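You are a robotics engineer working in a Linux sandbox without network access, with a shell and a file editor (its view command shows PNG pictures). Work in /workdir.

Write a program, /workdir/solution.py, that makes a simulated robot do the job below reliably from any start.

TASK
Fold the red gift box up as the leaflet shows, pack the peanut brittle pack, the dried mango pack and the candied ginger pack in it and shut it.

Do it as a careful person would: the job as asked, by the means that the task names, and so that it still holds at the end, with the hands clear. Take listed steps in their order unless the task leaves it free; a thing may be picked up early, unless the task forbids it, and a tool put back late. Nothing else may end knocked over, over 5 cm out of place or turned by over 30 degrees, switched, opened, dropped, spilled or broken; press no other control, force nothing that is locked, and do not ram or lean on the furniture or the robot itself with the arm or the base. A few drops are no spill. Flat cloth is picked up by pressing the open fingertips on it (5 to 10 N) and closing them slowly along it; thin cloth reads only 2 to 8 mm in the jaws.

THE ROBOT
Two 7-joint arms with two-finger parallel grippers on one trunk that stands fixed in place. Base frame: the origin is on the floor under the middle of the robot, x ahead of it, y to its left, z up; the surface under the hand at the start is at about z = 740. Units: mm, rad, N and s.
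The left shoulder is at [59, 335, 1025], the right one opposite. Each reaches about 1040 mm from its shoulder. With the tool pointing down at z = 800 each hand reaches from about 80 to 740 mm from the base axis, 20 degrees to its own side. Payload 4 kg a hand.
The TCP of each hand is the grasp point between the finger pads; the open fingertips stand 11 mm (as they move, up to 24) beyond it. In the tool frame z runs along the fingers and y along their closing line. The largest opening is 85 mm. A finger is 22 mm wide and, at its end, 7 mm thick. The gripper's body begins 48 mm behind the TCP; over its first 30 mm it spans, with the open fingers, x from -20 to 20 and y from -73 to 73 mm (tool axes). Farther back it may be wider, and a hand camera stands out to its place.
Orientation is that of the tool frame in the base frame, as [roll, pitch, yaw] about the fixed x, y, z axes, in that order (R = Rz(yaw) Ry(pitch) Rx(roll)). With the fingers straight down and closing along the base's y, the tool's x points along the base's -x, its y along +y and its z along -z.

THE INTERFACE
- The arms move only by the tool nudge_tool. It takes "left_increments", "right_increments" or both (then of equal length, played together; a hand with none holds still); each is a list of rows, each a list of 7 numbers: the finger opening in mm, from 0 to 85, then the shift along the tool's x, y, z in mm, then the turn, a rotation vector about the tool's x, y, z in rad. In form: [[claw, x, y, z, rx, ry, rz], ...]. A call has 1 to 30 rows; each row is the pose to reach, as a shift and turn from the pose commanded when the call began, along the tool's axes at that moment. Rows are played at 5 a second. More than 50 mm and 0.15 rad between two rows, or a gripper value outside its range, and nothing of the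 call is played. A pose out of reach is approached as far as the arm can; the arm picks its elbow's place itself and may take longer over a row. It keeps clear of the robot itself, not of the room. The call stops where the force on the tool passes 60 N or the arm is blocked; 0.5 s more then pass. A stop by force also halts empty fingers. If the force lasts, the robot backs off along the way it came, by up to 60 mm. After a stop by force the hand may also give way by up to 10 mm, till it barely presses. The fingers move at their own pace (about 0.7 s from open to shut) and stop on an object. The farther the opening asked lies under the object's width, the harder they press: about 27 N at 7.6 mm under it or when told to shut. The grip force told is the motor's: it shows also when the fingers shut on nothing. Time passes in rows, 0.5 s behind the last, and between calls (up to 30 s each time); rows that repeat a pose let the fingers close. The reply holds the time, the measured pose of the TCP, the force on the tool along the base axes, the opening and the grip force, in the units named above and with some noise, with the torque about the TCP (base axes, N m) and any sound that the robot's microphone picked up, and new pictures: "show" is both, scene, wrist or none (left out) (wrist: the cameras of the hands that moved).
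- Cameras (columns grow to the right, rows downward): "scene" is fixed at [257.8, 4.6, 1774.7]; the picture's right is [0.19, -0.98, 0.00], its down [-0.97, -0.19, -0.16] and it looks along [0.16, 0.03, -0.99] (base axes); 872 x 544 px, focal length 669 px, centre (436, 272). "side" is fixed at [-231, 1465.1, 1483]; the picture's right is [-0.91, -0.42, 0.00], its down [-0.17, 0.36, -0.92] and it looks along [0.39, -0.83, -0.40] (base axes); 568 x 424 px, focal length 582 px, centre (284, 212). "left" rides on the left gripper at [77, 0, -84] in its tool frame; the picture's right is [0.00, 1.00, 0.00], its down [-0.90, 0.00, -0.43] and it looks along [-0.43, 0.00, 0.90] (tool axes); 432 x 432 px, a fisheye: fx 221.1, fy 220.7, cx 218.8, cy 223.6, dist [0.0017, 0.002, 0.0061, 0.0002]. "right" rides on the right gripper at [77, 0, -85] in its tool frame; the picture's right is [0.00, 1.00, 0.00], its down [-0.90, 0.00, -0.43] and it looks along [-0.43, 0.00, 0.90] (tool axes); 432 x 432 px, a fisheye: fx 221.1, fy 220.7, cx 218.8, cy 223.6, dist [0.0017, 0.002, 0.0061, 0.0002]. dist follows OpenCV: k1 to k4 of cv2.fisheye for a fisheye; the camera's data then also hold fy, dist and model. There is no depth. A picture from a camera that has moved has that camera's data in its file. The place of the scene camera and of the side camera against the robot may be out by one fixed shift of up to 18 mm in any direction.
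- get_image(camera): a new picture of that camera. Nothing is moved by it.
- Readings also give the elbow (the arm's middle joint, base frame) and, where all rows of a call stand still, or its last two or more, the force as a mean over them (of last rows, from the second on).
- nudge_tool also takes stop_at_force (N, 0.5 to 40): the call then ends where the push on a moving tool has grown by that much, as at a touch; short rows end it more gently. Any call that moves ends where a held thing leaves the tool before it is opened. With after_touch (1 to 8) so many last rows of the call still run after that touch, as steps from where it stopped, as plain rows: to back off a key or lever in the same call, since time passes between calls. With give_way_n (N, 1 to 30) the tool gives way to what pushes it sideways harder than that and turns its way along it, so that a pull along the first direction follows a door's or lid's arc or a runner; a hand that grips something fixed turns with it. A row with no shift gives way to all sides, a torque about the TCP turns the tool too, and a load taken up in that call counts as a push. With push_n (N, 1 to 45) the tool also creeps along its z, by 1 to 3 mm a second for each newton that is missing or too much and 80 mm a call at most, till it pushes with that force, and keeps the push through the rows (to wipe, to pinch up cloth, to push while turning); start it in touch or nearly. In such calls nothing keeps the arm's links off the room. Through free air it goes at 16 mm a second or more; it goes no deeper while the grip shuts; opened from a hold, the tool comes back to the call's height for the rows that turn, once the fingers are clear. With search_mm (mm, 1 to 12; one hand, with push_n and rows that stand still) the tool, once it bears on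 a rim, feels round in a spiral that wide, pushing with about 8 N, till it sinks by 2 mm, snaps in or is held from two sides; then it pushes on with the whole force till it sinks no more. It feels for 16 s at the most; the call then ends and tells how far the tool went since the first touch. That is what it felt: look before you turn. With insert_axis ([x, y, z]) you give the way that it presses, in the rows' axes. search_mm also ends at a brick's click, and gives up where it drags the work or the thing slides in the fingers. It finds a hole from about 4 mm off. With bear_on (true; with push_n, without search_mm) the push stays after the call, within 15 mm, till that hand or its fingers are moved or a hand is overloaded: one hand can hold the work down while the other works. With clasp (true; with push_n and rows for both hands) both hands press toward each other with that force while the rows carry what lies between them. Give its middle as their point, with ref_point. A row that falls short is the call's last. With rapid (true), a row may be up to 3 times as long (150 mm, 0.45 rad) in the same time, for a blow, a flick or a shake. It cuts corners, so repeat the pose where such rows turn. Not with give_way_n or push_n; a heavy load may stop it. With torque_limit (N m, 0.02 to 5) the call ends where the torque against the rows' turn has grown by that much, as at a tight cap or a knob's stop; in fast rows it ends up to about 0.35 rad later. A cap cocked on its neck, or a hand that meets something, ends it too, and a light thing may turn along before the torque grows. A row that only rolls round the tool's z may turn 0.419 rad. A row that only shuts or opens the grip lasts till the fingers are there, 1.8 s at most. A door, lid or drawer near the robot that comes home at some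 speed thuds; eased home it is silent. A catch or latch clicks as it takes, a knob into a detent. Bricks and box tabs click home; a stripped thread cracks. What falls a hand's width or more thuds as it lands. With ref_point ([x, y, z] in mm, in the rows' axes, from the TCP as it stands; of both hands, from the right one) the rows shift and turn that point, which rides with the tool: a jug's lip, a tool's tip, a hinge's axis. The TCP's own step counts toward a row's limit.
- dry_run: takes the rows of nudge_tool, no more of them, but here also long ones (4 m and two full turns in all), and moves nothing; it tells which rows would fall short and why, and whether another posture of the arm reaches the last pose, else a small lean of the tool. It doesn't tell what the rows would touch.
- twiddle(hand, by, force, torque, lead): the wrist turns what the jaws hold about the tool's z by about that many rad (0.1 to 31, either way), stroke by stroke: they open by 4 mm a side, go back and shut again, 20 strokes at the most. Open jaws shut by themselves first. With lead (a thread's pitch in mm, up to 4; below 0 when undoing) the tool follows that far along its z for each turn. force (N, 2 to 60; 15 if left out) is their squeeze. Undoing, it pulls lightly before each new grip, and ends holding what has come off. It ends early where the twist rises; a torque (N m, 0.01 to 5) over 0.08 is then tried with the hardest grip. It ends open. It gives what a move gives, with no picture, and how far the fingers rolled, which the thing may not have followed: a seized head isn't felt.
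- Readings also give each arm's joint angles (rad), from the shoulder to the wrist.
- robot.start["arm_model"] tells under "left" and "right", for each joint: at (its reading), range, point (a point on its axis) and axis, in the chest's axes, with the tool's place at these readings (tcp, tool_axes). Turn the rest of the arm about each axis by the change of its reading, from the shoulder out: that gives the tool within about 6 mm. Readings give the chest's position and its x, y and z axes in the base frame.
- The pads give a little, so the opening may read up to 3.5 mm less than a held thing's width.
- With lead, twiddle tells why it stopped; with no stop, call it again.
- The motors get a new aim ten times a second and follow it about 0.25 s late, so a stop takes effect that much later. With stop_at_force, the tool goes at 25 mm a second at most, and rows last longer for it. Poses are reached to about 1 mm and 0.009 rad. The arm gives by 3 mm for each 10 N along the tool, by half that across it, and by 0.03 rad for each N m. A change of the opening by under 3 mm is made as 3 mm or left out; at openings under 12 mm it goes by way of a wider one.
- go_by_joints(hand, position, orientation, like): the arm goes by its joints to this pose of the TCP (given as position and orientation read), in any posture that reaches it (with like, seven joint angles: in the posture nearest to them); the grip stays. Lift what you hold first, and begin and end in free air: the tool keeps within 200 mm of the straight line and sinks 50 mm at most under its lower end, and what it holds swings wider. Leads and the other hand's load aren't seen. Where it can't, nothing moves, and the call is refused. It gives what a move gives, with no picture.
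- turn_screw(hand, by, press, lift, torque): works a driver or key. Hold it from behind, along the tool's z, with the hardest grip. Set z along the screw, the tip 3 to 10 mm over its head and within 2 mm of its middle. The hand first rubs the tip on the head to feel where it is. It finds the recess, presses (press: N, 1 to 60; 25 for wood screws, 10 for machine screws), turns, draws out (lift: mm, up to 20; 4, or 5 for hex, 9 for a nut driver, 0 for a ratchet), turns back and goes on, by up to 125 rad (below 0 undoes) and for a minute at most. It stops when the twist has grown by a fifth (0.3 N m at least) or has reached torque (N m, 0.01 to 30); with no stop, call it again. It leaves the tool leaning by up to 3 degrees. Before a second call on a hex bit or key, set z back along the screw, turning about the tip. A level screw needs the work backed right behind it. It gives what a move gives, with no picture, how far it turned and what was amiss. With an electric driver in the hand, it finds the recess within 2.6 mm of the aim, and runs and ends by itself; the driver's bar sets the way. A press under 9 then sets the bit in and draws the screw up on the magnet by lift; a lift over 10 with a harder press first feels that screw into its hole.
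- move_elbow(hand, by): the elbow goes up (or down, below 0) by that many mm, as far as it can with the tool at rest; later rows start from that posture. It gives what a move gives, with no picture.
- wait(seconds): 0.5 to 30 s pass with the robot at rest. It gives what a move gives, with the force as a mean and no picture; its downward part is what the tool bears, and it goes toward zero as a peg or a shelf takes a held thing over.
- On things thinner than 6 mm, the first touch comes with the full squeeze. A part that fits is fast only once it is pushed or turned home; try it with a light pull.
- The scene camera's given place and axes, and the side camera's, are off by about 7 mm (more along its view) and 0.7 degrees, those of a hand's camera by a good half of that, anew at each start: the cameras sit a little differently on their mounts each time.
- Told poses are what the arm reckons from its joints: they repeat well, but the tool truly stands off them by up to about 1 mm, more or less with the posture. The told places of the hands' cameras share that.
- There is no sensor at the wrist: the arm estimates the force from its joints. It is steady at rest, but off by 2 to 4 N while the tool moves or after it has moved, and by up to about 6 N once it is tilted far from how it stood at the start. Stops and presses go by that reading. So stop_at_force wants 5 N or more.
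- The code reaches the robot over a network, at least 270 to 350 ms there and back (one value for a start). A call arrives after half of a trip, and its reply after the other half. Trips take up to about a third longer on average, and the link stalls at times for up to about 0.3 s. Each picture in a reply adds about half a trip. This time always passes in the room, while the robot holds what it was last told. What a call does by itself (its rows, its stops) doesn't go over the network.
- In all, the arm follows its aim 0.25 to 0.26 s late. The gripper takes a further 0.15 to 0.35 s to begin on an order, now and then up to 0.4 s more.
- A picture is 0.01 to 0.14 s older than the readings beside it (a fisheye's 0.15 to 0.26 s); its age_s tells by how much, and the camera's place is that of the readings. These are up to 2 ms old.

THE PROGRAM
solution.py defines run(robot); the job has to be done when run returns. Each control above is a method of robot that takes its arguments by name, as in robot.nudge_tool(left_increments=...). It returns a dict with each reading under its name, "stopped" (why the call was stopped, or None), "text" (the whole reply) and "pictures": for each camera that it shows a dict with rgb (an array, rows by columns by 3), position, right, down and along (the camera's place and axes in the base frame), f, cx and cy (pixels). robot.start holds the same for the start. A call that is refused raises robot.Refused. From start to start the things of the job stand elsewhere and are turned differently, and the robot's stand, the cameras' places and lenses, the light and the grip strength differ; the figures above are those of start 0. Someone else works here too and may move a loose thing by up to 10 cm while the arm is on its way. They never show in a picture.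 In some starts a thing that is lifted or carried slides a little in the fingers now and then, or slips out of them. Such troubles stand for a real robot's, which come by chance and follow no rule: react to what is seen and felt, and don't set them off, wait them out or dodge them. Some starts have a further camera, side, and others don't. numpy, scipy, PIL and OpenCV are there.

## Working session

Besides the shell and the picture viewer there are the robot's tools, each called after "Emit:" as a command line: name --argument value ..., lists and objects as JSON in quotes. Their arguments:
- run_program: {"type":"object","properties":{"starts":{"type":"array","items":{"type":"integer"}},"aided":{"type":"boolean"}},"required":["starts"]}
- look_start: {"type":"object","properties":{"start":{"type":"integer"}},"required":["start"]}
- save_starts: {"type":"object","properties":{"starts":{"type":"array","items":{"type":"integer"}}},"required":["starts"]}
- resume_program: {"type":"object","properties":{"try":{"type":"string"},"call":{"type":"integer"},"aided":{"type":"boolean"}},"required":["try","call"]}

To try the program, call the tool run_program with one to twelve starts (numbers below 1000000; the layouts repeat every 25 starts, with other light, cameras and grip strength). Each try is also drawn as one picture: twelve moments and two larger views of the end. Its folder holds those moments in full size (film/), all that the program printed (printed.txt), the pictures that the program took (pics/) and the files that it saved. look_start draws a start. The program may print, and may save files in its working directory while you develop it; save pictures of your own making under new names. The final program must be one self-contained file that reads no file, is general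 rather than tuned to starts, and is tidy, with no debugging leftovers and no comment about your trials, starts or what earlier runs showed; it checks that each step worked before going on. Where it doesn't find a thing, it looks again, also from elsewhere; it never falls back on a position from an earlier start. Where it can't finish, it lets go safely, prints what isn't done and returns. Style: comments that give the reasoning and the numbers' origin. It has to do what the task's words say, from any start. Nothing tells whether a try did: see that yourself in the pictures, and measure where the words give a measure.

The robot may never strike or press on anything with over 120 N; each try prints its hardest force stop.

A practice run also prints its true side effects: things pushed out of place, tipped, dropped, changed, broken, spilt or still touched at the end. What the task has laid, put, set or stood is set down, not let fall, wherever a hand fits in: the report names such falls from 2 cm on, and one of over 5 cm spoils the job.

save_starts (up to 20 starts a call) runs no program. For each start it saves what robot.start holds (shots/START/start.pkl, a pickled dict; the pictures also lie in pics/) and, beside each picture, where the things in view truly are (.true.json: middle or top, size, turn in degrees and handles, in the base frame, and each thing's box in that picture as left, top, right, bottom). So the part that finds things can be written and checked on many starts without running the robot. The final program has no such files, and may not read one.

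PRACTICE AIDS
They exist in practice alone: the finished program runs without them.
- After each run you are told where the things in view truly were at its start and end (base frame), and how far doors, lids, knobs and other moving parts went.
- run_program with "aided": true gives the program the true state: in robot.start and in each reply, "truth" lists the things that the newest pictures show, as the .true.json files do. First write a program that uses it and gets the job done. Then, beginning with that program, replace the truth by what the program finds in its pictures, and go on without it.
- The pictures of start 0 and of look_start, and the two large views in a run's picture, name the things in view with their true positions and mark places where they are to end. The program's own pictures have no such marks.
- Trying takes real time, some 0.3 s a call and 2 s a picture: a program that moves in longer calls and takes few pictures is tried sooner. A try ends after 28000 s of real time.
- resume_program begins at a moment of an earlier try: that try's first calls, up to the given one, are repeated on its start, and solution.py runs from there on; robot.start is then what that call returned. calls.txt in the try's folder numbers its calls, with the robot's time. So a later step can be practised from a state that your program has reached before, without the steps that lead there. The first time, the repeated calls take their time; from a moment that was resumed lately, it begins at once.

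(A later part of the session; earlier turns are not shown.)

```bash
cd /workdir; cat src/a_head.py src/b_card.py src/g_fold.py
```

```text
"""Folds the red gift box, packs the three packs into it and shuts it. Units: mm, N, degrees.

The box is a model of hinged panels whose outline is fitted to the hand cameras' pictures. That gives
its place and the angle of every crease, so each fold is aimed by a look, checked by another, and
done again if it has not taken. One hand pins the card while the other folds it.
"""
import re
from contextlib import suppress

import cv2
import numpy as np
from scipy.optimize import least_squares
from scipy.spatial.transform import Rotation

HANDS = ('left', 'right')
TABLE = 740.0                     # height of the table top, as given with the robot
UP = np.array([0.0, 0.0, 1.0])


class Upset(Exception):
    """A move was stopped or things are not as they were seen: look again and begin the step anew."""


class Failed(Exception):
    """A step did not work, even when it was tried again."""


def sin(angle):
    return np.sin(np.radians(angle))


def cos(angle):
    return np.cos(np.radians(angle))


def turn(axis, angle):
    return Rotation.from_rotvec(np.radians(angle) * np.asarray(axis, float)).as_matrix()


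def wrap(angle, period=360):
    return (angle + period / 2) % period - period / 2


# ---------------------------------------------------------------------------- the card
# Box frame: origin on the table under the middle of the base, x away from the robot, y toward
# the front wall (the lid lies at -y). The sizes are measured on the flat blank; it is 3 thick
# and bends about its mid-plane.
SKIN = 1.5
BASE_X, BASE_Y = 91.5, 74.1       # from the base's middle to the creases of the sides and of the walls
WALL, LID, WING, FLAP = 48.1, 137.9, 40, 39       # from each panel's crease to its other end
RIM_Y = BASE_Y - 3.5              # the middle of the finished front wall, which is double
FACE_Y = BASE_Y + SKIN + 0.9      # just clear of its outer face


def both_halves(half):
    """Outline of a panel that is symmetric in x, from its corners at x > 0."""
    return half + [(-x, y) for x, y in half[::-1]]


# name: parent, a point of its crease, the direction in which it lies from there, convex outline
PANELS = {
    'base': (None, None, None, both_halves([(91.5, -74.1), (91.5, 74.1)])),
    'front wall': ('base', (0, 74.1), (0, 1), both_halves([(92.5, 74.1), (92.5, 122.2)])),
    'wall top': ('front wall', (0, 122.2), (0, 1), both_halves([(88.5, 122.2), (88.5, 129.2)])),
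    'inner wall': ('wall top', (0, 129.2), (0, 1), both_halves([(88.5, 129.2), (85.5, 175.5)])),
    'back wall': ('base', (0, -74.1), (0, -1), both_halves([(92.5, -122.2), (92.5, -74.1)])),
    'lid': ('back wall', (0, -122.2), (0, -1), both_halves([(87.5, -260.1), (87.5, -122.2)])),
    'flap': ('lid', (0, -260.1), (0, -1), both_halves([(70, -299), (82, -260.1)])),
}
ENDS = {1: 'far', -1: 'near'}
for _sx, _end in ENDS.items():
    for _name, _parent, _hinge, _out, _outline in (
            ('side', 'base', (91.5, 0), (1, 0), [(91.5, -70.8), (139.7, -70.8), (139.7, 70.8), (91.5, 70.8)]),
            ('front ear', _end + ' side', (0, 70.8), (0, 1),
             [(94.5, 70.8), (137.5, 70.8), (137.5, 111), (127, 131), (94.5, 131)]),
            ('back ear', _end + ' side', (0, -70.8), (0, -1),
             [(94.5, -126), (127, -126), (137.5, -106), (137.5, -70.8), (94.5, -70.8)]),
            ('wing', 'lid', (87, 0), (1, 0),
             [(87, -252), (127, -238), (127, -172), (120, -155), (110, -140), (100, -131), (87, -128)])):
        PANELS[_end + ' ' + _name] = (_parent, (_sx * _hinge[0], _hinge[1]), (_sx * _out[0], _out[1]),
                                      [(_sx * x, y) for x, y in _outline])
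CREASES = [name for name in PANELS if name != 'base']
# Extra corners along the last edge give every outline seven, so that all fit into one array.
OUTLINES = {name: np.r_[p[3][:-1], np.linspace(p[3][-1], p[3][0], 8 - len(p[3]), endpoint=False)]
            for name, p in PANELS.items()}


def folded(angles):
    """Corners of both faces of every panel in the box frame, with the creases at these angles."""
    place, faces = {None: (np.eye(3), np.zeros(3))}, []
    for name, (parent, hinge, out, _) in PANELS.items():
        rotation, shift = place[parent]
        if parent:
            x, y = out
            c, s = cos(angles[name]) - 1, sin(angles[name])
            bend = np.array([[1 + c * x * x, 0, -s * x], [0, 1 + c * y * y, -s * y], [s * x, s * y, 1 + c]])
            pivot = np.array([*hinge, SKIN])
            rotation, shift = rotation @ bend, shift + rotation @ (pivot - bend @ pivot)
        place[name] = rotation, shift
        flat = OUTLINES[name] @ rotation[:, :2].T + shift
        faces += [flat, flat + 2 * SKIN * rotation[:, 2]]
    return np.array(faces)



class Folding(Workplace):
    """The folds. A crease keeps about 0.6 of the angle that it was bent to beyond 12 degrees, and
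    0.66 if it is held there for some seconds, so every fold is bent well past its angle."""

    def lift_edge(self, hand, pad, length, attempt, to=55):
        """Breaks a crease. The card lies too flat to get under, so a pad is pressed against its cut edge
        and takes it up by friction. pad(u, z): the pose that has the pad u out from the crease."""
        arms, out = self.arms, (pad(1, 0) - pad(0, 0))[:3] @ self.box.axes
        arms.move(hand, [pad(length + 8, 6), *[pad(length + 8, -0.5)] * 2, pad(length + 5, -1.5)], step=12)
        free, u = arms.force(hand), length - 10
        for _ in range(3):
            arms.move(hand, [pad(u, -2)] * 2, step=12)
            # The force that is read and the one that the arm's give tells are each some 3 N off.
            push = ((arms.force(hand) - free) @ self.box.axes + STIFFNESS * self.lag(hand)) @ out / 2
            dbg('lift', hand, 'u %.0f F %.0f lag %.1f' % (length - u, (arms.force(hand) - free) @ self.box.axes @ out, self.lag(hand) @ out))  # DEV
            missing = 13 + 1.5 * attempt - push
            if missing < 1:
                break
            u -= min(missing / STIFFNESS + 0.5, 5)
        radius = length - self.lag(hand) @ out
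        crease = u - radius                           # where the crease is by feel
        arms.move(hand, [pad(crease + radius * cos(a), radius * sin(a) - 2) for a in np.linspace(0, to, 12)[1:]])
        lifted = self.lag(hand) @ (out * cos(to) + UP * sin(to)) > 2.5      # the edge still bears on the pad
        arms.move(hand, [pad(crease + (length + 4) * cos(to * 0.7), length * sin(to * 0.75)),
                         pad(crease + length + 8, length * sin(to * 0.5)), pad(crease + length + 8, 4)], step=14)
        if not lifted:
            raise Upset('the edge slid off the pad')

    def pad(self, hinge, out, heading):
        """Poses for lift_edge. The hand leans outward so that its other jaw stays off the card."""
        return lambda u, z: self.at((*(hinge + out * u), z + 1), heading, out * 8, 36, out)

    def fold_panel(self, name, hand, hinge, heading, spot, length, top, attempt, dwell=5):
        """Bends a flat panel up and over to the angle top while the other hand holds the card at spot."""
        arms, hinge, out = self.arms, np.array(hinge, float), np.array(PANELS[name][2], float)
        pad = self.pad(hinge, out, heading)
        self.hold(HANDS[hand == 'left'], spot, [pad(length + 8, 130), pad(length + 8, 105)], -9 * out)
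        arms.move(hand, [pad(length + 8, 15)])
        if self.box.angles[name] < 15:
            self.lift_edge(hand, pad, length, attempt)

        def finger(u, z):                             # the back of the shut fingers, facing the crease
            return self.at((*(hinge + out * u), z), heading, (0, 0), 0, -out, TIP)

        def face(angle):
            return finger(*(along(angle) * (length - 9) + SKIN * along(angle - 90) + [0, SKIN]))

        def edge(angle, down=0):
            return finger(*(along(angle) * length + SKIN * along(angle - 90) + [down / 5 - 5, SKIN - down]))

        if name.endswith('side'):
            # From 127 degrees on, the ears meet the flat walls and have to be bent back: that takes
            # 15 N, for which the fingertips move out to the edge.
            over = [face(100), face(110), face(120), (face(130) + edge(130)) / 2, edge(138), edge(149)]
            last = [edge(top), edge(top, 8), edge(top, 8)]
        else:
            over = [face(angle) for angle in np.linspace(100, top, 7)]
            last = over[-1:]
        under = [finger(length + 10, 32)] * 4 + [finger(length + 8, 3), finger(length - 2, 3)]
        up = [finger(*(along(a) * (length - 9 + max(3.5 - a / 10, 0)))) for a in (15, 25, 35, 45, 55, 65, 77, 90)]
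        arms.move(hand, under + up + over + last, step=14)
        arms.wait(dwell)
        # A crease has a band of friction. If it snaps back it sticks at the band's low end, so it is pushed
        # over a little once more, and let go slowly till it is 12 under where it will rest.
        back = [face(angle) for angle in (90, 104, 118, *np.linspace(108, 0.6 * (top - 12) - 12, 12))]
        arms.move(hand, over[::-1] + back + [back[-1] + np.r_[self.box.axes @ (*out * 5, 45), 0, 0, 0, 0]], step=14)

    def fold_sides(self):
        for sx, end in ENDS.items():
            name = end + ' side'

            def act(attempt):
                self.make_room(4 if sx == 1 else 10)
                front, back = self.reach_for_side(sx, self.box.to_room((0, 0, 0)), self.box.axes)
                hand, sy = (self.front, 1) if front > back else (self.back, -1)
                self.fold_panel(name, hand, (sx * BASE_X, sy * 25), sy * 90, (-sx * 20, -sy * 30), WALL, 160, attempt)

            # Bending the side so far leaves its ears splayed outward.
            ears = {f'{end} {wall} ear': -40 for wall in ('front', 'back')}
            self.step('folding the ' + name, act, lambda _: self.box.angles[name] > 72,
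                      {name: 83, **ears}, {name: 30})

    def fold_ears(self):
        """A finger sweeps each ear round its upright crease, to 150 degrees and slowly back."""
        for sy, wall, hand, holder, spot in ((-1, 'back', self.back, self.front, (20, 30)),
                                             (1, 'front', self.front, self.back, (0, -48))):
            names = {sx: f'{ENDS[sx]} {wall} ear' for sx in (sy, -sy)}

            def finger(sx, angle, z=12):
                # 44 out from the ear's crease, and off the card by what the 22 x 18 fingertips measure that way
                off = SKIN + 9 * abs(cos(angle)) + 11 * abs(sin(angle))
                x, y = [92.5, 70.8] + 44 * along(angle + 90) + off * along(angle)
                return self.at((sx * x, sy * y, z), 90 * sy, (-6 * sx, 12 * sy))

            def act(_):
                self.make_room()
                todo = [sx for sx in names if self.box.angles[names[sx]] < 50]
                self.hold(holder, spot, [finger(todo[0], -62, 120), finger(todo[0], -62, 90)], (0, -4 * sy))
                for sx in todo:
                    self.arms.move(hand, [finger(sx, -62, 90), finger(sx, -62)])
                    self.arms.move(hand, [finger(sx, a) for a in (*np.linspace(-62, 150, 16), 150)], step=25)
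                    self.arms.wait(1)
                    self.arms.move(hand, [finger(sx, a) for a in np.linspace(150, 35, 8)] + [finger(sx, 35, 87)], step=30)

            self.step(f'folding the {wall} ears in', act, lambda _: all(self.box.angles[n] >= 50 for n in names.values()),
                      {**dict.fromkeys(names.values(), 82), 'far side': 88, 'near side': 88},
                      *[{name: 82} for name in names.values()])

    def raise_front_wall(self, attempt):
        """Pushed, the strip would only bend at its weakest crease. So its edge is lifted, pinched and pulled
        up taut, which breaks the front wall's crease and leaves the strip standing at about 40 degrees."""
        arms, hand = self.arms, self.front
        pad = self.pad(np.array([0, 125.5]), np.array([0, 1]), 0)       # the edge swings about the wall top, 50 from it
        self.make_room()
        self.hold(self.back, (0, -48), [pad(58, 120), pad(58, 90)], (0, -8))
        if self.box.angles['wall top'] + self.box.angles['inner wall'] < 13:
            arms.move(hand, [pad(58, 20)])
            self.lift_edge(hand, pad, 50, attempt, to=65)

        def jaws(wall, curl, opening=0, radius=28, back=(0, 0)):
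            return self.at((0, *(on_inner_wall(wall, curl, radius) + back)), 0, (0, 90 - wall - curl), opening)

        arms.move(hand, [jaws(0, 40, 36, back=(30, 35))])
        arms.move(hand, [jaws(0, 40, 36, back=(28, 0)), jaws(0, 40, 36), *[jaws(0, 40)] * 5], step=12)
        self.peek('pinched', hand)  # DEV
        if arms.reply[hand + '_opening'] < 1.5:
            raise Upset('the inner wall is not in the fingers')
        arms.move(hand, [jaws(wall, 40 - wall / 4, radius=30) for wall in np.linspace(0, 80, 14)])
        self.peek('pulled', hand)  # DEV
        arms.wait(3)
        arms.move(hand, [jaws(wall, 20) for wall in np.linspace(76, 40, 7)]
                  + [jaws(40, 20, opening) for opening in (10, 10, 30, 30)] + [jaws(40, 20, 30, 75)], step=20)

    def roll_inner_wall(self):
        """Brings the front wall upright and the inner wall down, till both stand between the jaws.
        These work 35 off the middle, which leaves room for the other hand on the wall top."""
        angles = self.box.angles

        def inner_jaw(wall, curl):
            lean, point = np.clip(180 - wall - curl, 0, 55), on_inner_wall(wall, curl, 38, SKIN)
            if wall + curl < 125:                     # still pushing with the jaw's back
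                point += 7 * along(-lean)
            return self.at((35, *point), 0, (0, lean), 50 if wall + curl <= 180 else 77 - point[0], (0, -1))

        def outer_jaw(y, z, lean, opening):
            return self.at((35, y, z), 0, (0, lean), opening, (0, 1))

        if angles['wall top'] + angles['inner wall'] < 70:
            # The inner jaw pushes the strip up, then draws the inner wall over and down.
            way = [inner_jaw(40, 22) + np.r_[self.box.axes @ back, 0, 0, 0, 0] for back in ((0, 16, 25), (0, 12, -5))]
            way += [inner_jaw(45 + 10 * k, 25 + 3 * k) for k in range(5)]
            way += [inner_jaw(89, curl) for curl in (44, 52, 60, 70, 80, 90, 100, 110, 120, 120, 128, 128, 136, 136, 144, 144)]
        elif angles['front wall'] < 80:
            # It has been down and has sprung open: the outer jaw pushes the wall up, the inner one swings down.
            way = [outer_jaw(*pose) for pose in ((135, 70, 50, 55), (122, 22, 50, 55), (77, 27, 50, 55), (77, 27, 30, 52),
                                                 (77, 26, 21, 48), (77, 25, 12, 44), (77, 24, 6, 38), (77, 23, 0, 33))]
        else:
            way = [outer_jaw(80, 80, 0, 40), outer_jaw(80, 23, 0, 40)]
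        way += [outer_jaw(FACE_Y, 20, 0, opening) for opening in (27, 22, 17, 13) for _ in range(3)]
        self.arms.move(self.front, way[:1])
        self.arms.move(self.front, way[1:], step=14)

    def click_tabs(self):
        """Pinched shut, the inner wall stands over its slots but too high. The other hand presses on the
        wall top with some 35 N, and as the pinch eases the wall slips down and its two tabs click home."""
        arms = self.arms

        def pinch(*openings, z=20):
            arms.move(self.front, [self.at((35, RIM_Y, z), opening=opening) for opening in openings for _ in range(4)])

        def presser(y, z):
            return self.at((-62, y, z), -90, (-8, -30))

        pinch(0)
        self.peek('tight %.1f' % arms.reply[self.front + '_opening'], self.front)  # DEV
        arms.lift_off(TABLE + 80, [self.back])
        arms.move(self.back, [presser(-10, 100), presser(71, 80)])
        for attempt in range(3):
            if arms.clicks >= 2:
                break
            if attempt:                               # the tabs may stand on the base: draw them up, then in
                arms.move(self.back, [presser(71, 64)], step=10)
                pinch(0)
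                pinch(0, z=23)
                pinch(0)
            self.press(self.back, lambda depth: presser(71, 57 - depth), 40)
            pinch(0, 0, z=14)                         # going down, the pinch's friction helps instead of holding back
            self.peek('pressed %.1f' % arms.reply[self.front + '_opening'], self.back)  # DEV
            pinch(12, 12, 15, z=14)
            self.peek('eased %.1f' % arms.reply[self.front + '_opening'], self.back)  # DEV
        arms.move(self.back, [presser(71, 64), presser(66, 85), presser(-30, 120)])
        # Wide open, or a wall that is not locked would wedge itself between the jaws and be carried along.
        arms.move(self.front, [self.at((35, y, z), 0, (0, 0), opening, (0, 1)) for y, z, opening in
                               ((80, 20, 24), (84, 20, 40), (90, 22, 65), (100, 24, 85), (104, 50, 85), (108, 90, 85))], step=8)

    def fold_front_wall(self):
        self.arms.raise_elbow('left')                 # leaning the hand will swing it out toward the room's wall
        self.step('raising the front wall', self.raise_front_wall, lambda _: self.box.angles['front wall'] > 25,
                  {'front wall': 40, 'wall top': 8, 'inner wall': 15}, {'front wall': 1, 'wall top': 5, 'inner wall': 18})
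        self.arms.clicks = 0

        def act(_):
            self.make_room()
            self.hold(self.back, (0, -48), [self.at((35, 180, 140), 0, (0, 30), 50)], (0, -8))
            self.roll_inner_wall()
            self.click_tabs()

        def locked(attempts):
            """It stands by itself and has clicked; a wall that stands without a sound is pressed home a second time."""
            angles = self.box.angles
            stands = angles['front wall'] > 80 and angles['wall top'] + angles['inner wall'] > 140
            return stands and (self.arms.clicks >= 2 or attempts >= 2)

        square = {'front wall': 90, 'wall top': 83, 'inner wall': 97,
                  **{f'{end} {part}': 90 for end in ENDS.values() for part in ('side', 'front ear')}}
        self.step('locking the front wall', act, locked, square, {'front wall': 50, 'wall top': 50, 'inner wall': 55})
        self.box.angles.update(square)
```

```bash
cd /workdir; cat src/h_pack.py src/i_lid.py
```

```text
class Packing(Folding):
    """Sets the packs side by side into the open box, with the right hand."""
    CARRY = 61                    # a carried pack's underside: just over the walls, so that it cannot fall far
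    ROW = -7                      # the packs' y: 10 from the back ears and 11 from where the flap swings in
    DEPTH = 14                    # how far down a pack's sides the fingertips go
    SQUEEZE = 3                   # so much under its width holds a pack well and does not crush it
    load = None                   # the pack that the right hand has closed on

    def hover(self, hand, spot, side=55):
        """The camera, 77 ahead of the fingers, goes over spot and a little aside. That can be close to the
        shoulder, so the elbow is kept up."""
        self.arms.move(hand, [np.array([spot[0] - 77, spot[1] + side, 930, 0, 0, 0, 60])] * 2)
        self.arms.untangle(hand, 0.7)

    def views_over(self, hand, spot):
        """Two views from 110 mm apart, which tell how high a pack lies."""
        views = []
        for side in (55, -55):
            self.hover(hand, spot, side)
            views.append(self.arms.view(hand))
        return views

    def left_away(self):
        away = np.array([self.box.pose[0] - 20, self.box.pose[1] + 290, 930, 0, 0, 0, 60])
        if np.abs(self.arms.aim['left'] - away).max() > 5:
            self.arms.move('left', [away])

    def lies_well(self, pack, inside):
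        """Whether a pack lies flat and square in the box, clear of where the flap comes down. One that touches
        its neighbour can seem 15 too high; but with both others seen beside it, it cannot be lying on one."""
        x, y, z = self.box.from_room(pack.top)
        beside = sum(abs(self.box.from_room(other.top)[0] - x) > Pack.WIDTH - 6 for other in inside)
        askew = abs(wrap(pack.yaw - self.box.pose[2] - 90, 180))
        return z < pack.HEIGHT + (20 if beside == 2 else 12) and askew < 10 and abs(x) < 70 and y < self.ROW + 12

    def in_box(self, points):
        return np.abs(self.box.from_room(points)[..., :2]).max(-1) < 115

    def take_stock(self):
        """Returns the x of the packs that are in place, and the others with the views that show them."""
        arms, middle = self.arms, self.box.to_room((0, 0, 0))
        # If the survey showed no packs, the search begins in the middle of the right hand's part of the table.
        board = middle + [0, -470, 0] if self.board is None else self.board
        arms.lift_off(TABLE + 105)
        self.hover('right', board)
        views = self.views_over('left', middle)
        self.look(views=views)
        inside = [pack for pack in find_packs(views) if self.in_box(pack.top)]
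        inside += find_tumbled(views, self.in_box, inside)[:3 - len(inside)]
        placed = sorted(self.box.from_room(pack.top)[0] for pack in inside if self.lies_well(pack, inside))
        loose, searched = [(pack, views) for pack in inside if not self.lies_well(pack, inside)], []
        if loose:                                     # it takes up room that another pack would need
            return placed, loose
        # A pack that has slipped lies somewhere between the board and the box.
        for spot in (board, (board + middle) / 2, board + [-60, -110, 0], board + [50, 0, 0]):
            if len(placed + loose) >= 3:
                break
            self.left_away()
            searched.append(self.views_over('right', spot))
            loose += [(pack, searched[-1]) for pack in find_packs(searched[-1])
                      if (np.linalg.norm(pack.top - board) < 200 or self.table.clearance(pack.top) > 0)
                      and all(np.linalg.norm(pack.top - other.top) > 17 for other in inside + [p for p, _ in loose])]
        if not loose:                                 # then the missing one shows no label
            loose = [(pack, views) for views in searched for pack in
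                     find_tumbled(views, lambda points: (self.table.clearance(points) > 0) & ~self.in_box(points), [])]
            return placed, sorted(loose, key=lambda found: -found[0].score)[:1]
        return placed, sorted(loose, key=lambda found: -found[0].score)[:3 - len(placed)]

    def make_place(self, placed, pack):
        """The x for the next pack. The wings come down at 80 to 88 from the middle, so the packs should lie
        within 55 of it. The jaws need 18 beside a pack as they open; so the box is filled from one side,
        and the gap that the jaws have left is closed by a push."""
        if len(placed) == 2 and placed[1] - placed[0] > 106:
            return np.mean(placed)
        side = 1 if sum(placed) >= 0 else -1
        if placed:
            last, wanted = min(side * x for x in placed), (46, 9)[len(placed) - 1]
            if last < wanted - 5:
                def finger(x, z):                     # at the height of a pack's top its back is 14 from its middle
                    return self.at((side * (x - 14), self.ROW, z), 90 * self.box.mirror, (side * 6, 0))

                behind = max(last - Pack.WIDTH / 2 - 6, -60)
                self.arms.move('left', [finger(behind, 110), finger(behind, 34), finger(behind, 34)])
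                self.arms.move('left', [finger(behind, 10)], stop_at_force=10)
                end = finger(wanted - Pack.WIDTH / 2, 10)
                self.arms.move('left', [end, end, finger(wanted - 30, 12), finger(wanted - 30, 110)], step=12)
        # A pack on its edge stays near the others, so that it would still clear the wing if it fell over.
        return side * (46, -14, -30 if isinstance(pack, OnEdge) else -53)[len(placed)]

    def grip_pose(self, top, heading, lean, opening, roll=0):
        """The pose that holds a pack by its long sides. The hand leans along the pack; roll tips the pack
        itself about its length, toward the box frame's x."""
        axes = turn(self.box.axes[:, 0] @ [[0, 1, 0], [-1, 0, 0], [0, 0, 0]], roll)
        return tip_pose(top - axes @ [0, 0, self.DEPTH], heading, along(heading) * lean + self.box.axes[:2, 0] * roll, opening)

    def choose_grip(self, pack, x):
        """Headings at the pack and in the box, and the lean, with which the arm reaches both."""
        def merit(grip):
            start, end, lean = grip
            wrists = [top + 320 * np.r_[along(heading) * sin(lean), cos(lean)] + [0, 0, rise]     # 320 behind the pack's top
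                      for top, heading in ((pack.top, start), (self.box.to_room((x, 0, 23)), end)) for rise in (0, 60)]
            return min(spare_reach('right', np.array(wrists)).min(), 35) - abs(lean) / 3 - abs(end - start) / 90

        def headings(yaw):                            # the right wrist rolls from -140 to 210
            return [h for h in wrap(yaw, 180) + np.array([-180, 0, 180]) if -125 < h < 150]

        return max(((start, end, lean) for start in headings(pack.yaw) for end in headings(self.box.pose[2] + 90)
                    for lean in (0, 12, -12, 22, -22)), key=merit)

    def holds_pack(self):
        return abs(self.arms.reply['right_opening'] - self.load.WIDTH) < self.SQUEEZE - 0.5

    def pick(self, pack, views, heading, lean):
        """Takes a last look from right above, then grips the pack. Returns it as it was seen then."""
        arms, wide = self.arms, pack.WIDTH + 14
        above = self.grip_pose(pack.top + [0, 0, 70], heading, lean, wide)
        arms.move('right', [raised(above, 60), above, above])
        seen = pack.refitted([*views, arms.view('right')])
        if seen.score < 0.6 or np.linalg.norm(seen.top - pack.top) > 14:
            raise Upset('the pack is not where it was seen')
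        heading += wrap(seen.yaw - heading, 180)
        arms.move('right', [self.grip_pose(seen.top + [0, 0, 25], heading, lean, wide)] * 2, step=25)
        arms.move('right', [self.grip_pose(seen.top, heading, lean, wide)], stop_at_force=10)
        self.load = seen
        arms.move('right', [self.grip_pose(seen.top, heading, lean, pack.WIDTH - self.SQUEEZE)] * 5)
        if not self.holds_pack():
            raise Upset('the pack is not in the fingers')
        return seen, heading

    def carry(self, pack, start, x, end, lean):
        """Straight to the box and down into it."""
        arms, height, yaw, grip = self.arms, self.CARRY + pack.HEIGHT, self.box.pose[2], pack.WIDTH - self.SQUEEZE
        # Next to a side the hand leans inward, or its knuckle would meet the wall.
        roll = -np.sign(x) * np.clip(abs(x) - 41, 0, 12)
        first = np.r_[pack.top[:2], max(TABLE + height, pack.top[2] + 25)]
        last = self.box.to_room((x, self.ROW, height + abs(roll) / 3))
        way = [self.grip_pose(first + (last - first) * part, start + (end - start) * part, lean, grip, roll * part ** 2)
               for part in np.linspace(0, 1, 9)]
        arms.move('right', way[:1], step=15, carrying=True)
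        arms.move('right', way[1:] + way[-1:], step=40, carrying=True)
        if not self.holds_pack():
            raise Upset('the pack has slipped out')
        # The pack may have slid in the fingers on the way, and the box may have been moved.
        views = [arms.view(hand) for hand in HANDS]
        seen = type(pack)(last, end, [roll * np.sign(self.box.axes[:2, 0] @ along(end - 90)), 0]).fitted(views[1:])
        slid = np.clip((seen.top - last)[:2] @ along(end), -25, 25) * (seen.score > 0.55)
        dbg('slid %.2f' % seen.score, seen.top - last, seen.tilt)  # DEV
        self.look(views=views)
        end += self.box.pose[2] - yaw

        def over(z):
            return self.grip_pose(self.box.to_room((x, self.ROW, z)) - np.r_[slid * along(end), 0], end, lean, grip, roll)

        arms.move('right', [over(last[2] - TABLE)], carrying=True)
        try:
            arms.move('right', [over(2 * SKIN + pack.HEIGHT + 21 * sin(abs(roll)) + 1)], carrying=True, stop_at_force=8)
        except Upset as upset:                        # it has touched down early, or slipped
            print(f'setting a pack down: {upset}')
        pose = arms.aim['right']
        let_go, self.load = np.r_[pose[:6], pack.WIDTH + 5], None
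        out = let_go - np.r_[attitude(pose[3], pose[4:6])[:, 2] * 65, 0, 0, 0, 0]
        arms.move('right', [let_go] * 5 + [out], step=15)

    def pack(self):
        for _ in range(10):
            try:
                self.make_room(25)
                placed, loose = self.take_stock()
                dbg('placed', np.array(placed), [(self.box.from_room(p.top).round(), round(p.score, 2)) for p, _ in loose])  # DEV
                if len(placed) >= 3:
                    print('placed', np.array(placed))  # DEV
                    return
                if not loose:
                    raise Upset('no pack was found')
                # A pack that lies on top of another goes first. Else they are taken as the task names them:
                # the peanut brittle lies farthest from the ginger, which has the palest wrapper.
                palest = max((pack for pack, _ in loose), key=lambda pack: pack.paleness)
                pack, views = max(loose, key=lambda found: (found[0].top[2] > TABLE + 38,
                                                            np.linalg.norm(found[0].top - palest.top)))
                x = self.make_place(placed, pack)
                self.left_away()
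                start, end, lean = self.choose_grip(pack, x)
                pack, start = self.pick(pack, views, start, lean)
                self.carry(pack, start, x, end, lean)
            except Upset as upset:
                print(f'packing: {upset}')
                self.put_down()
        raise Failed('packing')

    def put_down(self):
        """After an upset: whatever the right hand holds is lowered till it touches, and let go."""
        if self.load:
            arms = self.arms
            pose = np.r_[arms.measured('right')[:6], arms.aim['right'][6]]
            if self.holds_pack():
                with suppress(Upset):                 # the touch ends the move
                    arms.move('right', [raised(pose, TABLE + self.load.HEIGHT + 6 - pose[2])], carrying=True, stop_at_force=8)
            wide, self.load = self.load.WIDTH + 10, None
            arms.move('right', [np.r_[arms.aim['right'][:6], wide]] * 4)


class Job(Packing):
    """The lid, and the whole job."""
    LID_SPOT = (0, -148)          # where the lid is pinned: near its crease, away from the hand at the flap

    def lid_rise(self):
        """The angle at which the lid's end stands, as seen from the back wall's crease."""
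        return self.box.angles['back wall'] + LID / (WALL + LID) * self.box.angles['lid']

    def on_flap(self, rise, lean, opening=0, up=14, pull=0):
        """The pose for holding the flap, with the fingertips up from its crease."""
        return self.at((0, *(on_lid(rise, 0, LID + pull) + up * along(90 - lean))), 0, (0, lean), opening)

    def grip_lean(self):
        """The hand leans outward with a flap that lies low, so that its outer jaw gets under the edge."""
        return np.clip(self.lid_rise() + self.box.angles['flap'] - 60, -30, -10)

    def way_to_flap(self, *heights):
        """Poses with the open jaws over the flap's edge. At the lowest they are 4 off the table."""
        rise = self.lid_rise()
        y, z = on_lid(rise, 0, LID) + 28 * along(180 - rise - self.box.angles['flap'])
        return [self.at((0, y, max(z, 18) + height), 0, (0, self.grip_lean()), 44) for height in heights]

    def pinch_flap(self, hand):
        rise, lean = self.lid_rise(), self.grip_lean()
        self.arms.move(hand, self.way_to_flap(25))
        self.arms.move(hand, self.way_to_flap(0) + [self.on_flap(rise, lean, 34, 19)] + [self.on_flap(rise, lean)] * 6, step=12)
        self.peek('pinched', hand)  # DEV
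        if self.arms.reply[hand + '_opening'] < 1.5:
            raise Upset('the flap is not in the fingers')

    def let_go_flap(self, hand, lean):
        self.arms.move(hand, [self.on_flap(16, lean, opening) for opening in (0, 8, 8, 15, 15, 30, 30, 60, 60)]
                       + [self.on_flap(16, lean, 60, 80)], step=25)

    def lift_flap(self, attempt):
        """Bends the flap just enough to serve as a handle."""
        pad = self.pad(np.array(PANELS['flap'][1]), np.array([0, -1]), 0)
        self.make_room()
        self.hold(self.front, self.LID_SPOT, [pad(FLAP + 8, 130), pad(FLAP + 8, 105)], (0, 9))
        self.arms.move(self.back, [pad(FLAP + 8, 15)])
        self.lift_edge(self.back, pad, FLAP, attempt, to=65)

    def pull_lid_up(self, _):
        """Pushed from behind, the lid would bend at its own crease first and its wings would meet the
        ears. Pulled up taut by its flap, it bends the back wall's crease instead."""
        arms, hand = self.arms, self.back
        self.make_room(20)
        arms.go({self.front: [self.holder(self.front, (0, 60), 170)], hand: self.way_to_flap(105)})
        arms.raise_elbow(self.front)                  # clear of both the other wrist and the room's wall
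        # The lid is pinned while the jaws close, or it would ride up in them and the pull would not be true.
        self.hold(self.front, self.LID_SPOT, self.way_to_flap(105, 85), (0, 4))
        self.pinch_flap(hand)
        arms.lift_off(TABLE + 95, [self.front])
        arms.move(self.front, [self.holder(self.front, (0, -15), 70)])
        self.pin(self.front, (0, -15), 2 * SKIN + Pack.HEIGHT, 12)      # lightly, as it is on the middle pack
        # An arc 3 wider than the card is long makes a pull of about 5 N.
        way = [self.on_flap(rise, np.interp(rise, [0, 30], [self.grip_lean(), -5]), pull=3)
               for rise in np.linspace(self.lid_rise(), 88, 15)]
        arms.move(hand, way[:4], step=25); self.peek('r19'); arms.move(hand, way[4:9], step=25); self.peek('r50'); way = way[9:]  # DEV
        arms.move(hand, way, step=25)
        self.peek('lifted', hand)  # DEV
        arms.wait(5)
        arms.move(hand, [self.on_flap(rise, np.interp(rise, [20, 84], [-15, -5])) for rise in np.linspace(84, 20, 11)], step=25)
        self.let_go_flap(hand, -15)

    def fold_back_wall(self):
        """Under the open lid's weight the wall sinks back to about 25, which leaves room for a finger under the lid."""
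        self.step('lifting the flap', self.lift_flap, lambda _: self.lid_rise() + self.box.angles['flap'] > 17, {'flap': 25})
        self.step('folding the back wall', self.pull_lid_up, lambda _: self.box.angles['back wall'] > 11,
                  {'back wall': 24, 'lid': 0, 'flap': 30}, {'back wall': 4, 'lid': 22, 'flap': 22},
                  {'back wall': 2, 'lid': 0, 'flap': 30}, {'back wall': 2, 'lid': 0, 'flap': 70})

    def fold_wings(self):
        """The wings are left just past square, to pass inside the sides."""
        for sx, end in ENDS.items():
            name = end + ' wing'

            def act(attempt):
                self.make_room()
                top, dwell = (175, 5) if attempt and self.box.angles[name] > 74 else (170, 2)     # nearly there: a bit more
                self.fold_panel(name, self.back, (sx * 87, -192), -90, (-sx * 50, -190), WING, top, attempt, dwell)

            # After three attempts a springy crease will take no more; 8 short of the mark still does.
            self.step('folding the ' + name, act, lambda attempts: self.box.angles[name] > 89 - 8 * (attempts > 2),
                      {name: 96, 'back wall': 6}, {name: 35, 'back wall': 6})

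    def tip_flap(self, _):
        """Pinning the lid down would undo the back wall's fold, so the flap is gripped and tipped over to 130.
        The hand has to lean far for that, which only the left one can."""
        arms, ends = self.arms, self.box.to_room([(0, 0, 0), (0, -255, 0)])
        arms.go({'left': self.way_to_flap(105, 60), 'right': [np.array([400, ends[:, 1].min() - 380, 980, 0, 0, 0, 0])]})
        self.check_unmoved()
        self.pinch_flap('left')
        arms.move('left', [self.on_flap(*pose) for pose in np.linspace((self.lid_rise(), self.grip_lean()), (14, 54), 12)])
        self.peek('refolded', 'left')  # DEV
        arms.wait(4)
        arms.move('left', [self.on_flap(15, lean) for lean in np.linspace(46, 2, 7)])
        self.let_go_flap('left', 0)

    def fold_flap(self):
        """The flap is left at about 75, short of square: its spring against the inner wall keeps the lid shut."""
        self.fold_back_wall()                         # pinning the lid for the wings has laid it flat again
        self.step('folding the flap', self.tip_flap, lambda _: self.box.angles['flap'] > 57,
                  {'back wall': 18, 'flap': 72}, {'back wall': 20, 'flap': 32})

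    def shut_lid(self):
        """The back finger pushes the lid over. The front finger first keeps the box from sliding, then guides
        the flap in behind the inner wall."""
        arms = self.arms

        def pusher(y, z, lean=45):                    # side on, so that its knuckles stay off the table
            return self.at((0, y, z), 90, (0, -lean))

        def lift(wall):                               # the fingers' side, 12 above their tips, under the lid's end
            return pusher(*(on_lid(wall, 0, LID, SKIN) + 12 * along(-55) - 11 * along(35)), 35)

        def push(wall, lid, radius, lean=45):         # the fingers are 22 wide, and the arm gives by about 5
            return pusher(*on_lid(wall, lid, radius, SKIN + 11 * abs(sin(wall + lid + lean)) - 5 * (lid > 20)), lean)

        def tucker(y, z):                             # (y, z) of the fingertip's corner
            return self.at((0, y - 2.5, z), 0, (0, 45), 0, (0, -1), TIP)

        sprung = self.box.angles['lid'] >= 30
        arms.go({self.back: [pusher(-270, 190, 10), pusher(-200 if sprung else -292, 100, 22)],
                 self.front: [self.at((0, 120, 170), 0, (0, 30)), tucker(105, 80)]})
        self.check_unmoved()
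        arms.move(self.front, [tucker(88, 42), tucker(FACE_Y, 42)], step=20)
        if sprung:
            # It has been shut and has sprung open. The lid's crease is soft now, so the back wall itself is pushed.
            way = [pusher(-180, 30), pusher(-140, 16, 50)]
            way += [pusher(*on_lid(wall, 0, -12, SKIN + 11 * abs(sin(wall + 50)) - 3), 50) for wall in (40, 55, 70, 80, 90)]
            way += [pusher(-88, 45), pusher(-88, 75), push(90, 45, 55)]      # round the wall's top corner
        else:
            # Lifted by its end, the lid takes the wall along. Once that is upright, the finger slides down and bends the lid.
            way = [pusher(-290, 12, 28)] + [lift(wall) for wall in (8, 16, 24, 32, 40, 48)] + [push(54, 8, 118, 40)]
            way += [push(62, 12, 100), push(76, 16, 80), push(87, 22, 65), push(89, 35, 58), push(89, 48, 55)]
        if not sprung: arms.move(self.back, way[:7], step=18); self.peek('bw 48'); arms.move(self.back, way[7:10], step=18); self.peek('bw 76'); way = way[10:]  # DEV
        arms.move(self.back, way + [push(90, 58, 55), push(90, 64, 55, 40)], step=18)
        self.box.angles.update({f'{end} back ear': 88 for end in ENDS.values()})
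        self.peek('lid 66')  # DEV
        # Sliding up the flap as it pushes, the finger's friction holds the lid up while the flap bends.
        arms.move(self.front, [tucker(100, 46), tucker(100, 84), tucker(70, 83), tucker(58, 85)], step=10)
        self.peek('tucked')  # DEV
        # The fingertip then stays just over the wall top and overhangs it, and the flap slides down past it.
        arms.go({self.back: [push(90, lid, 55, 40) for lid in (66, 68, 70, 72, 75, 78, 80, 82, 82)],
                 self.front: [tucker(*spot) for spot in ((58, 81), (58, 76), (58, 71), (58.5, 66), (59, 62), (60, 62),
                                                         (61, 62), (62, 62), (62, 62))]})
        self.peek('lowered')  # DEV
        arms.move(self.front, [tucker(72, 63), tucker(92, 63), tucker(92, 42), tucker(FACE_Y, 42)], step=10)
        self.peek('entered')  # DEV
        # With the flap in, the back finger moves toward the lid's front and presses it 5 degrees past level.
        arms.move(self.back, [push(90, lid, radius, 35) for lid, radius in
                              ((86, 55), (88, 55), (87, 70), (87, 95), (90, 95), (93, 95), (95, 95), (95, 95))], step=10)
        self.peek('home')  # DEV
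        arms.wait(5)
        arms.go({self.back: [push(90, lid, 95, 35) for lid in (92, 90, 88, 85, 82, 78, 72, 60)],
                 self.front: [tucker(FACE_Y, 42)] * 5 + [tucker(85, 42), tucker(100, 50)]})

    def close_box(self):
        def act(_):
            if self.box.angles['lid'] < 30:
                self.fold_flap()                      # nothing is done unless an attempt has spoilt a fold
            self.shut_lid()

        def shut(_):
            """Both angles add up to 180 in a shut box; 5 less leave the lid's front 12 up."""
            if self.box.angles['back wall'] + self.box.angles['lid'] < 160:
                return False
            self.stand_back(60, 170, 25)              # only from low down does a gap show over the walls
            self.look({'back wall': 89, 'lid': 91}, {'back wall': 87, 'lid': 82})
            return self.box.angles['back wall'] + self.box.angles['lid'] > 175

        self.step('shutting the lid', act, shut, {'back wall': 88, 'lid': 90, 'flap': 90},
                  {'back wall': 84, 'lid': 72, 'flap': 90}, {'back wall': 78, 'lid': 55, 'flap': 65},
                  {'back wall': 52, 'lid': 50, 'flap': 60}, {'back wall': 18, 'lid': 5, 'flap': 65}, height=280)

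    def steps(self):
        """The leaflet's order. The packs go in once the tray is locked, before the lid's part closes over them."""
        return (self.survey, self.fold_sides, self.fold_ears, self.fold_front_wall, self.pack,
                self.fold_back_wall, self.fold_wings, self.fold_flap, self.close_box)


def run(robot):
    job = Job(robot)
    todo = list(job.steps())
    try:
        while todo:
            todo[0]()
            todo.pop(0)
    except (Failed, Upset, robot.Refused) as reason:
        print(f'Stopped at {reason}. Not done:', ', '.join(step.__name__.replace('_', ' ') for step in todo))
    for clear_hands in (job.put_down, lambda: job.arms.lift_off(TABLE + 200)):
        with suppress(Upset, robot.Refused):
            clear_hands()
```

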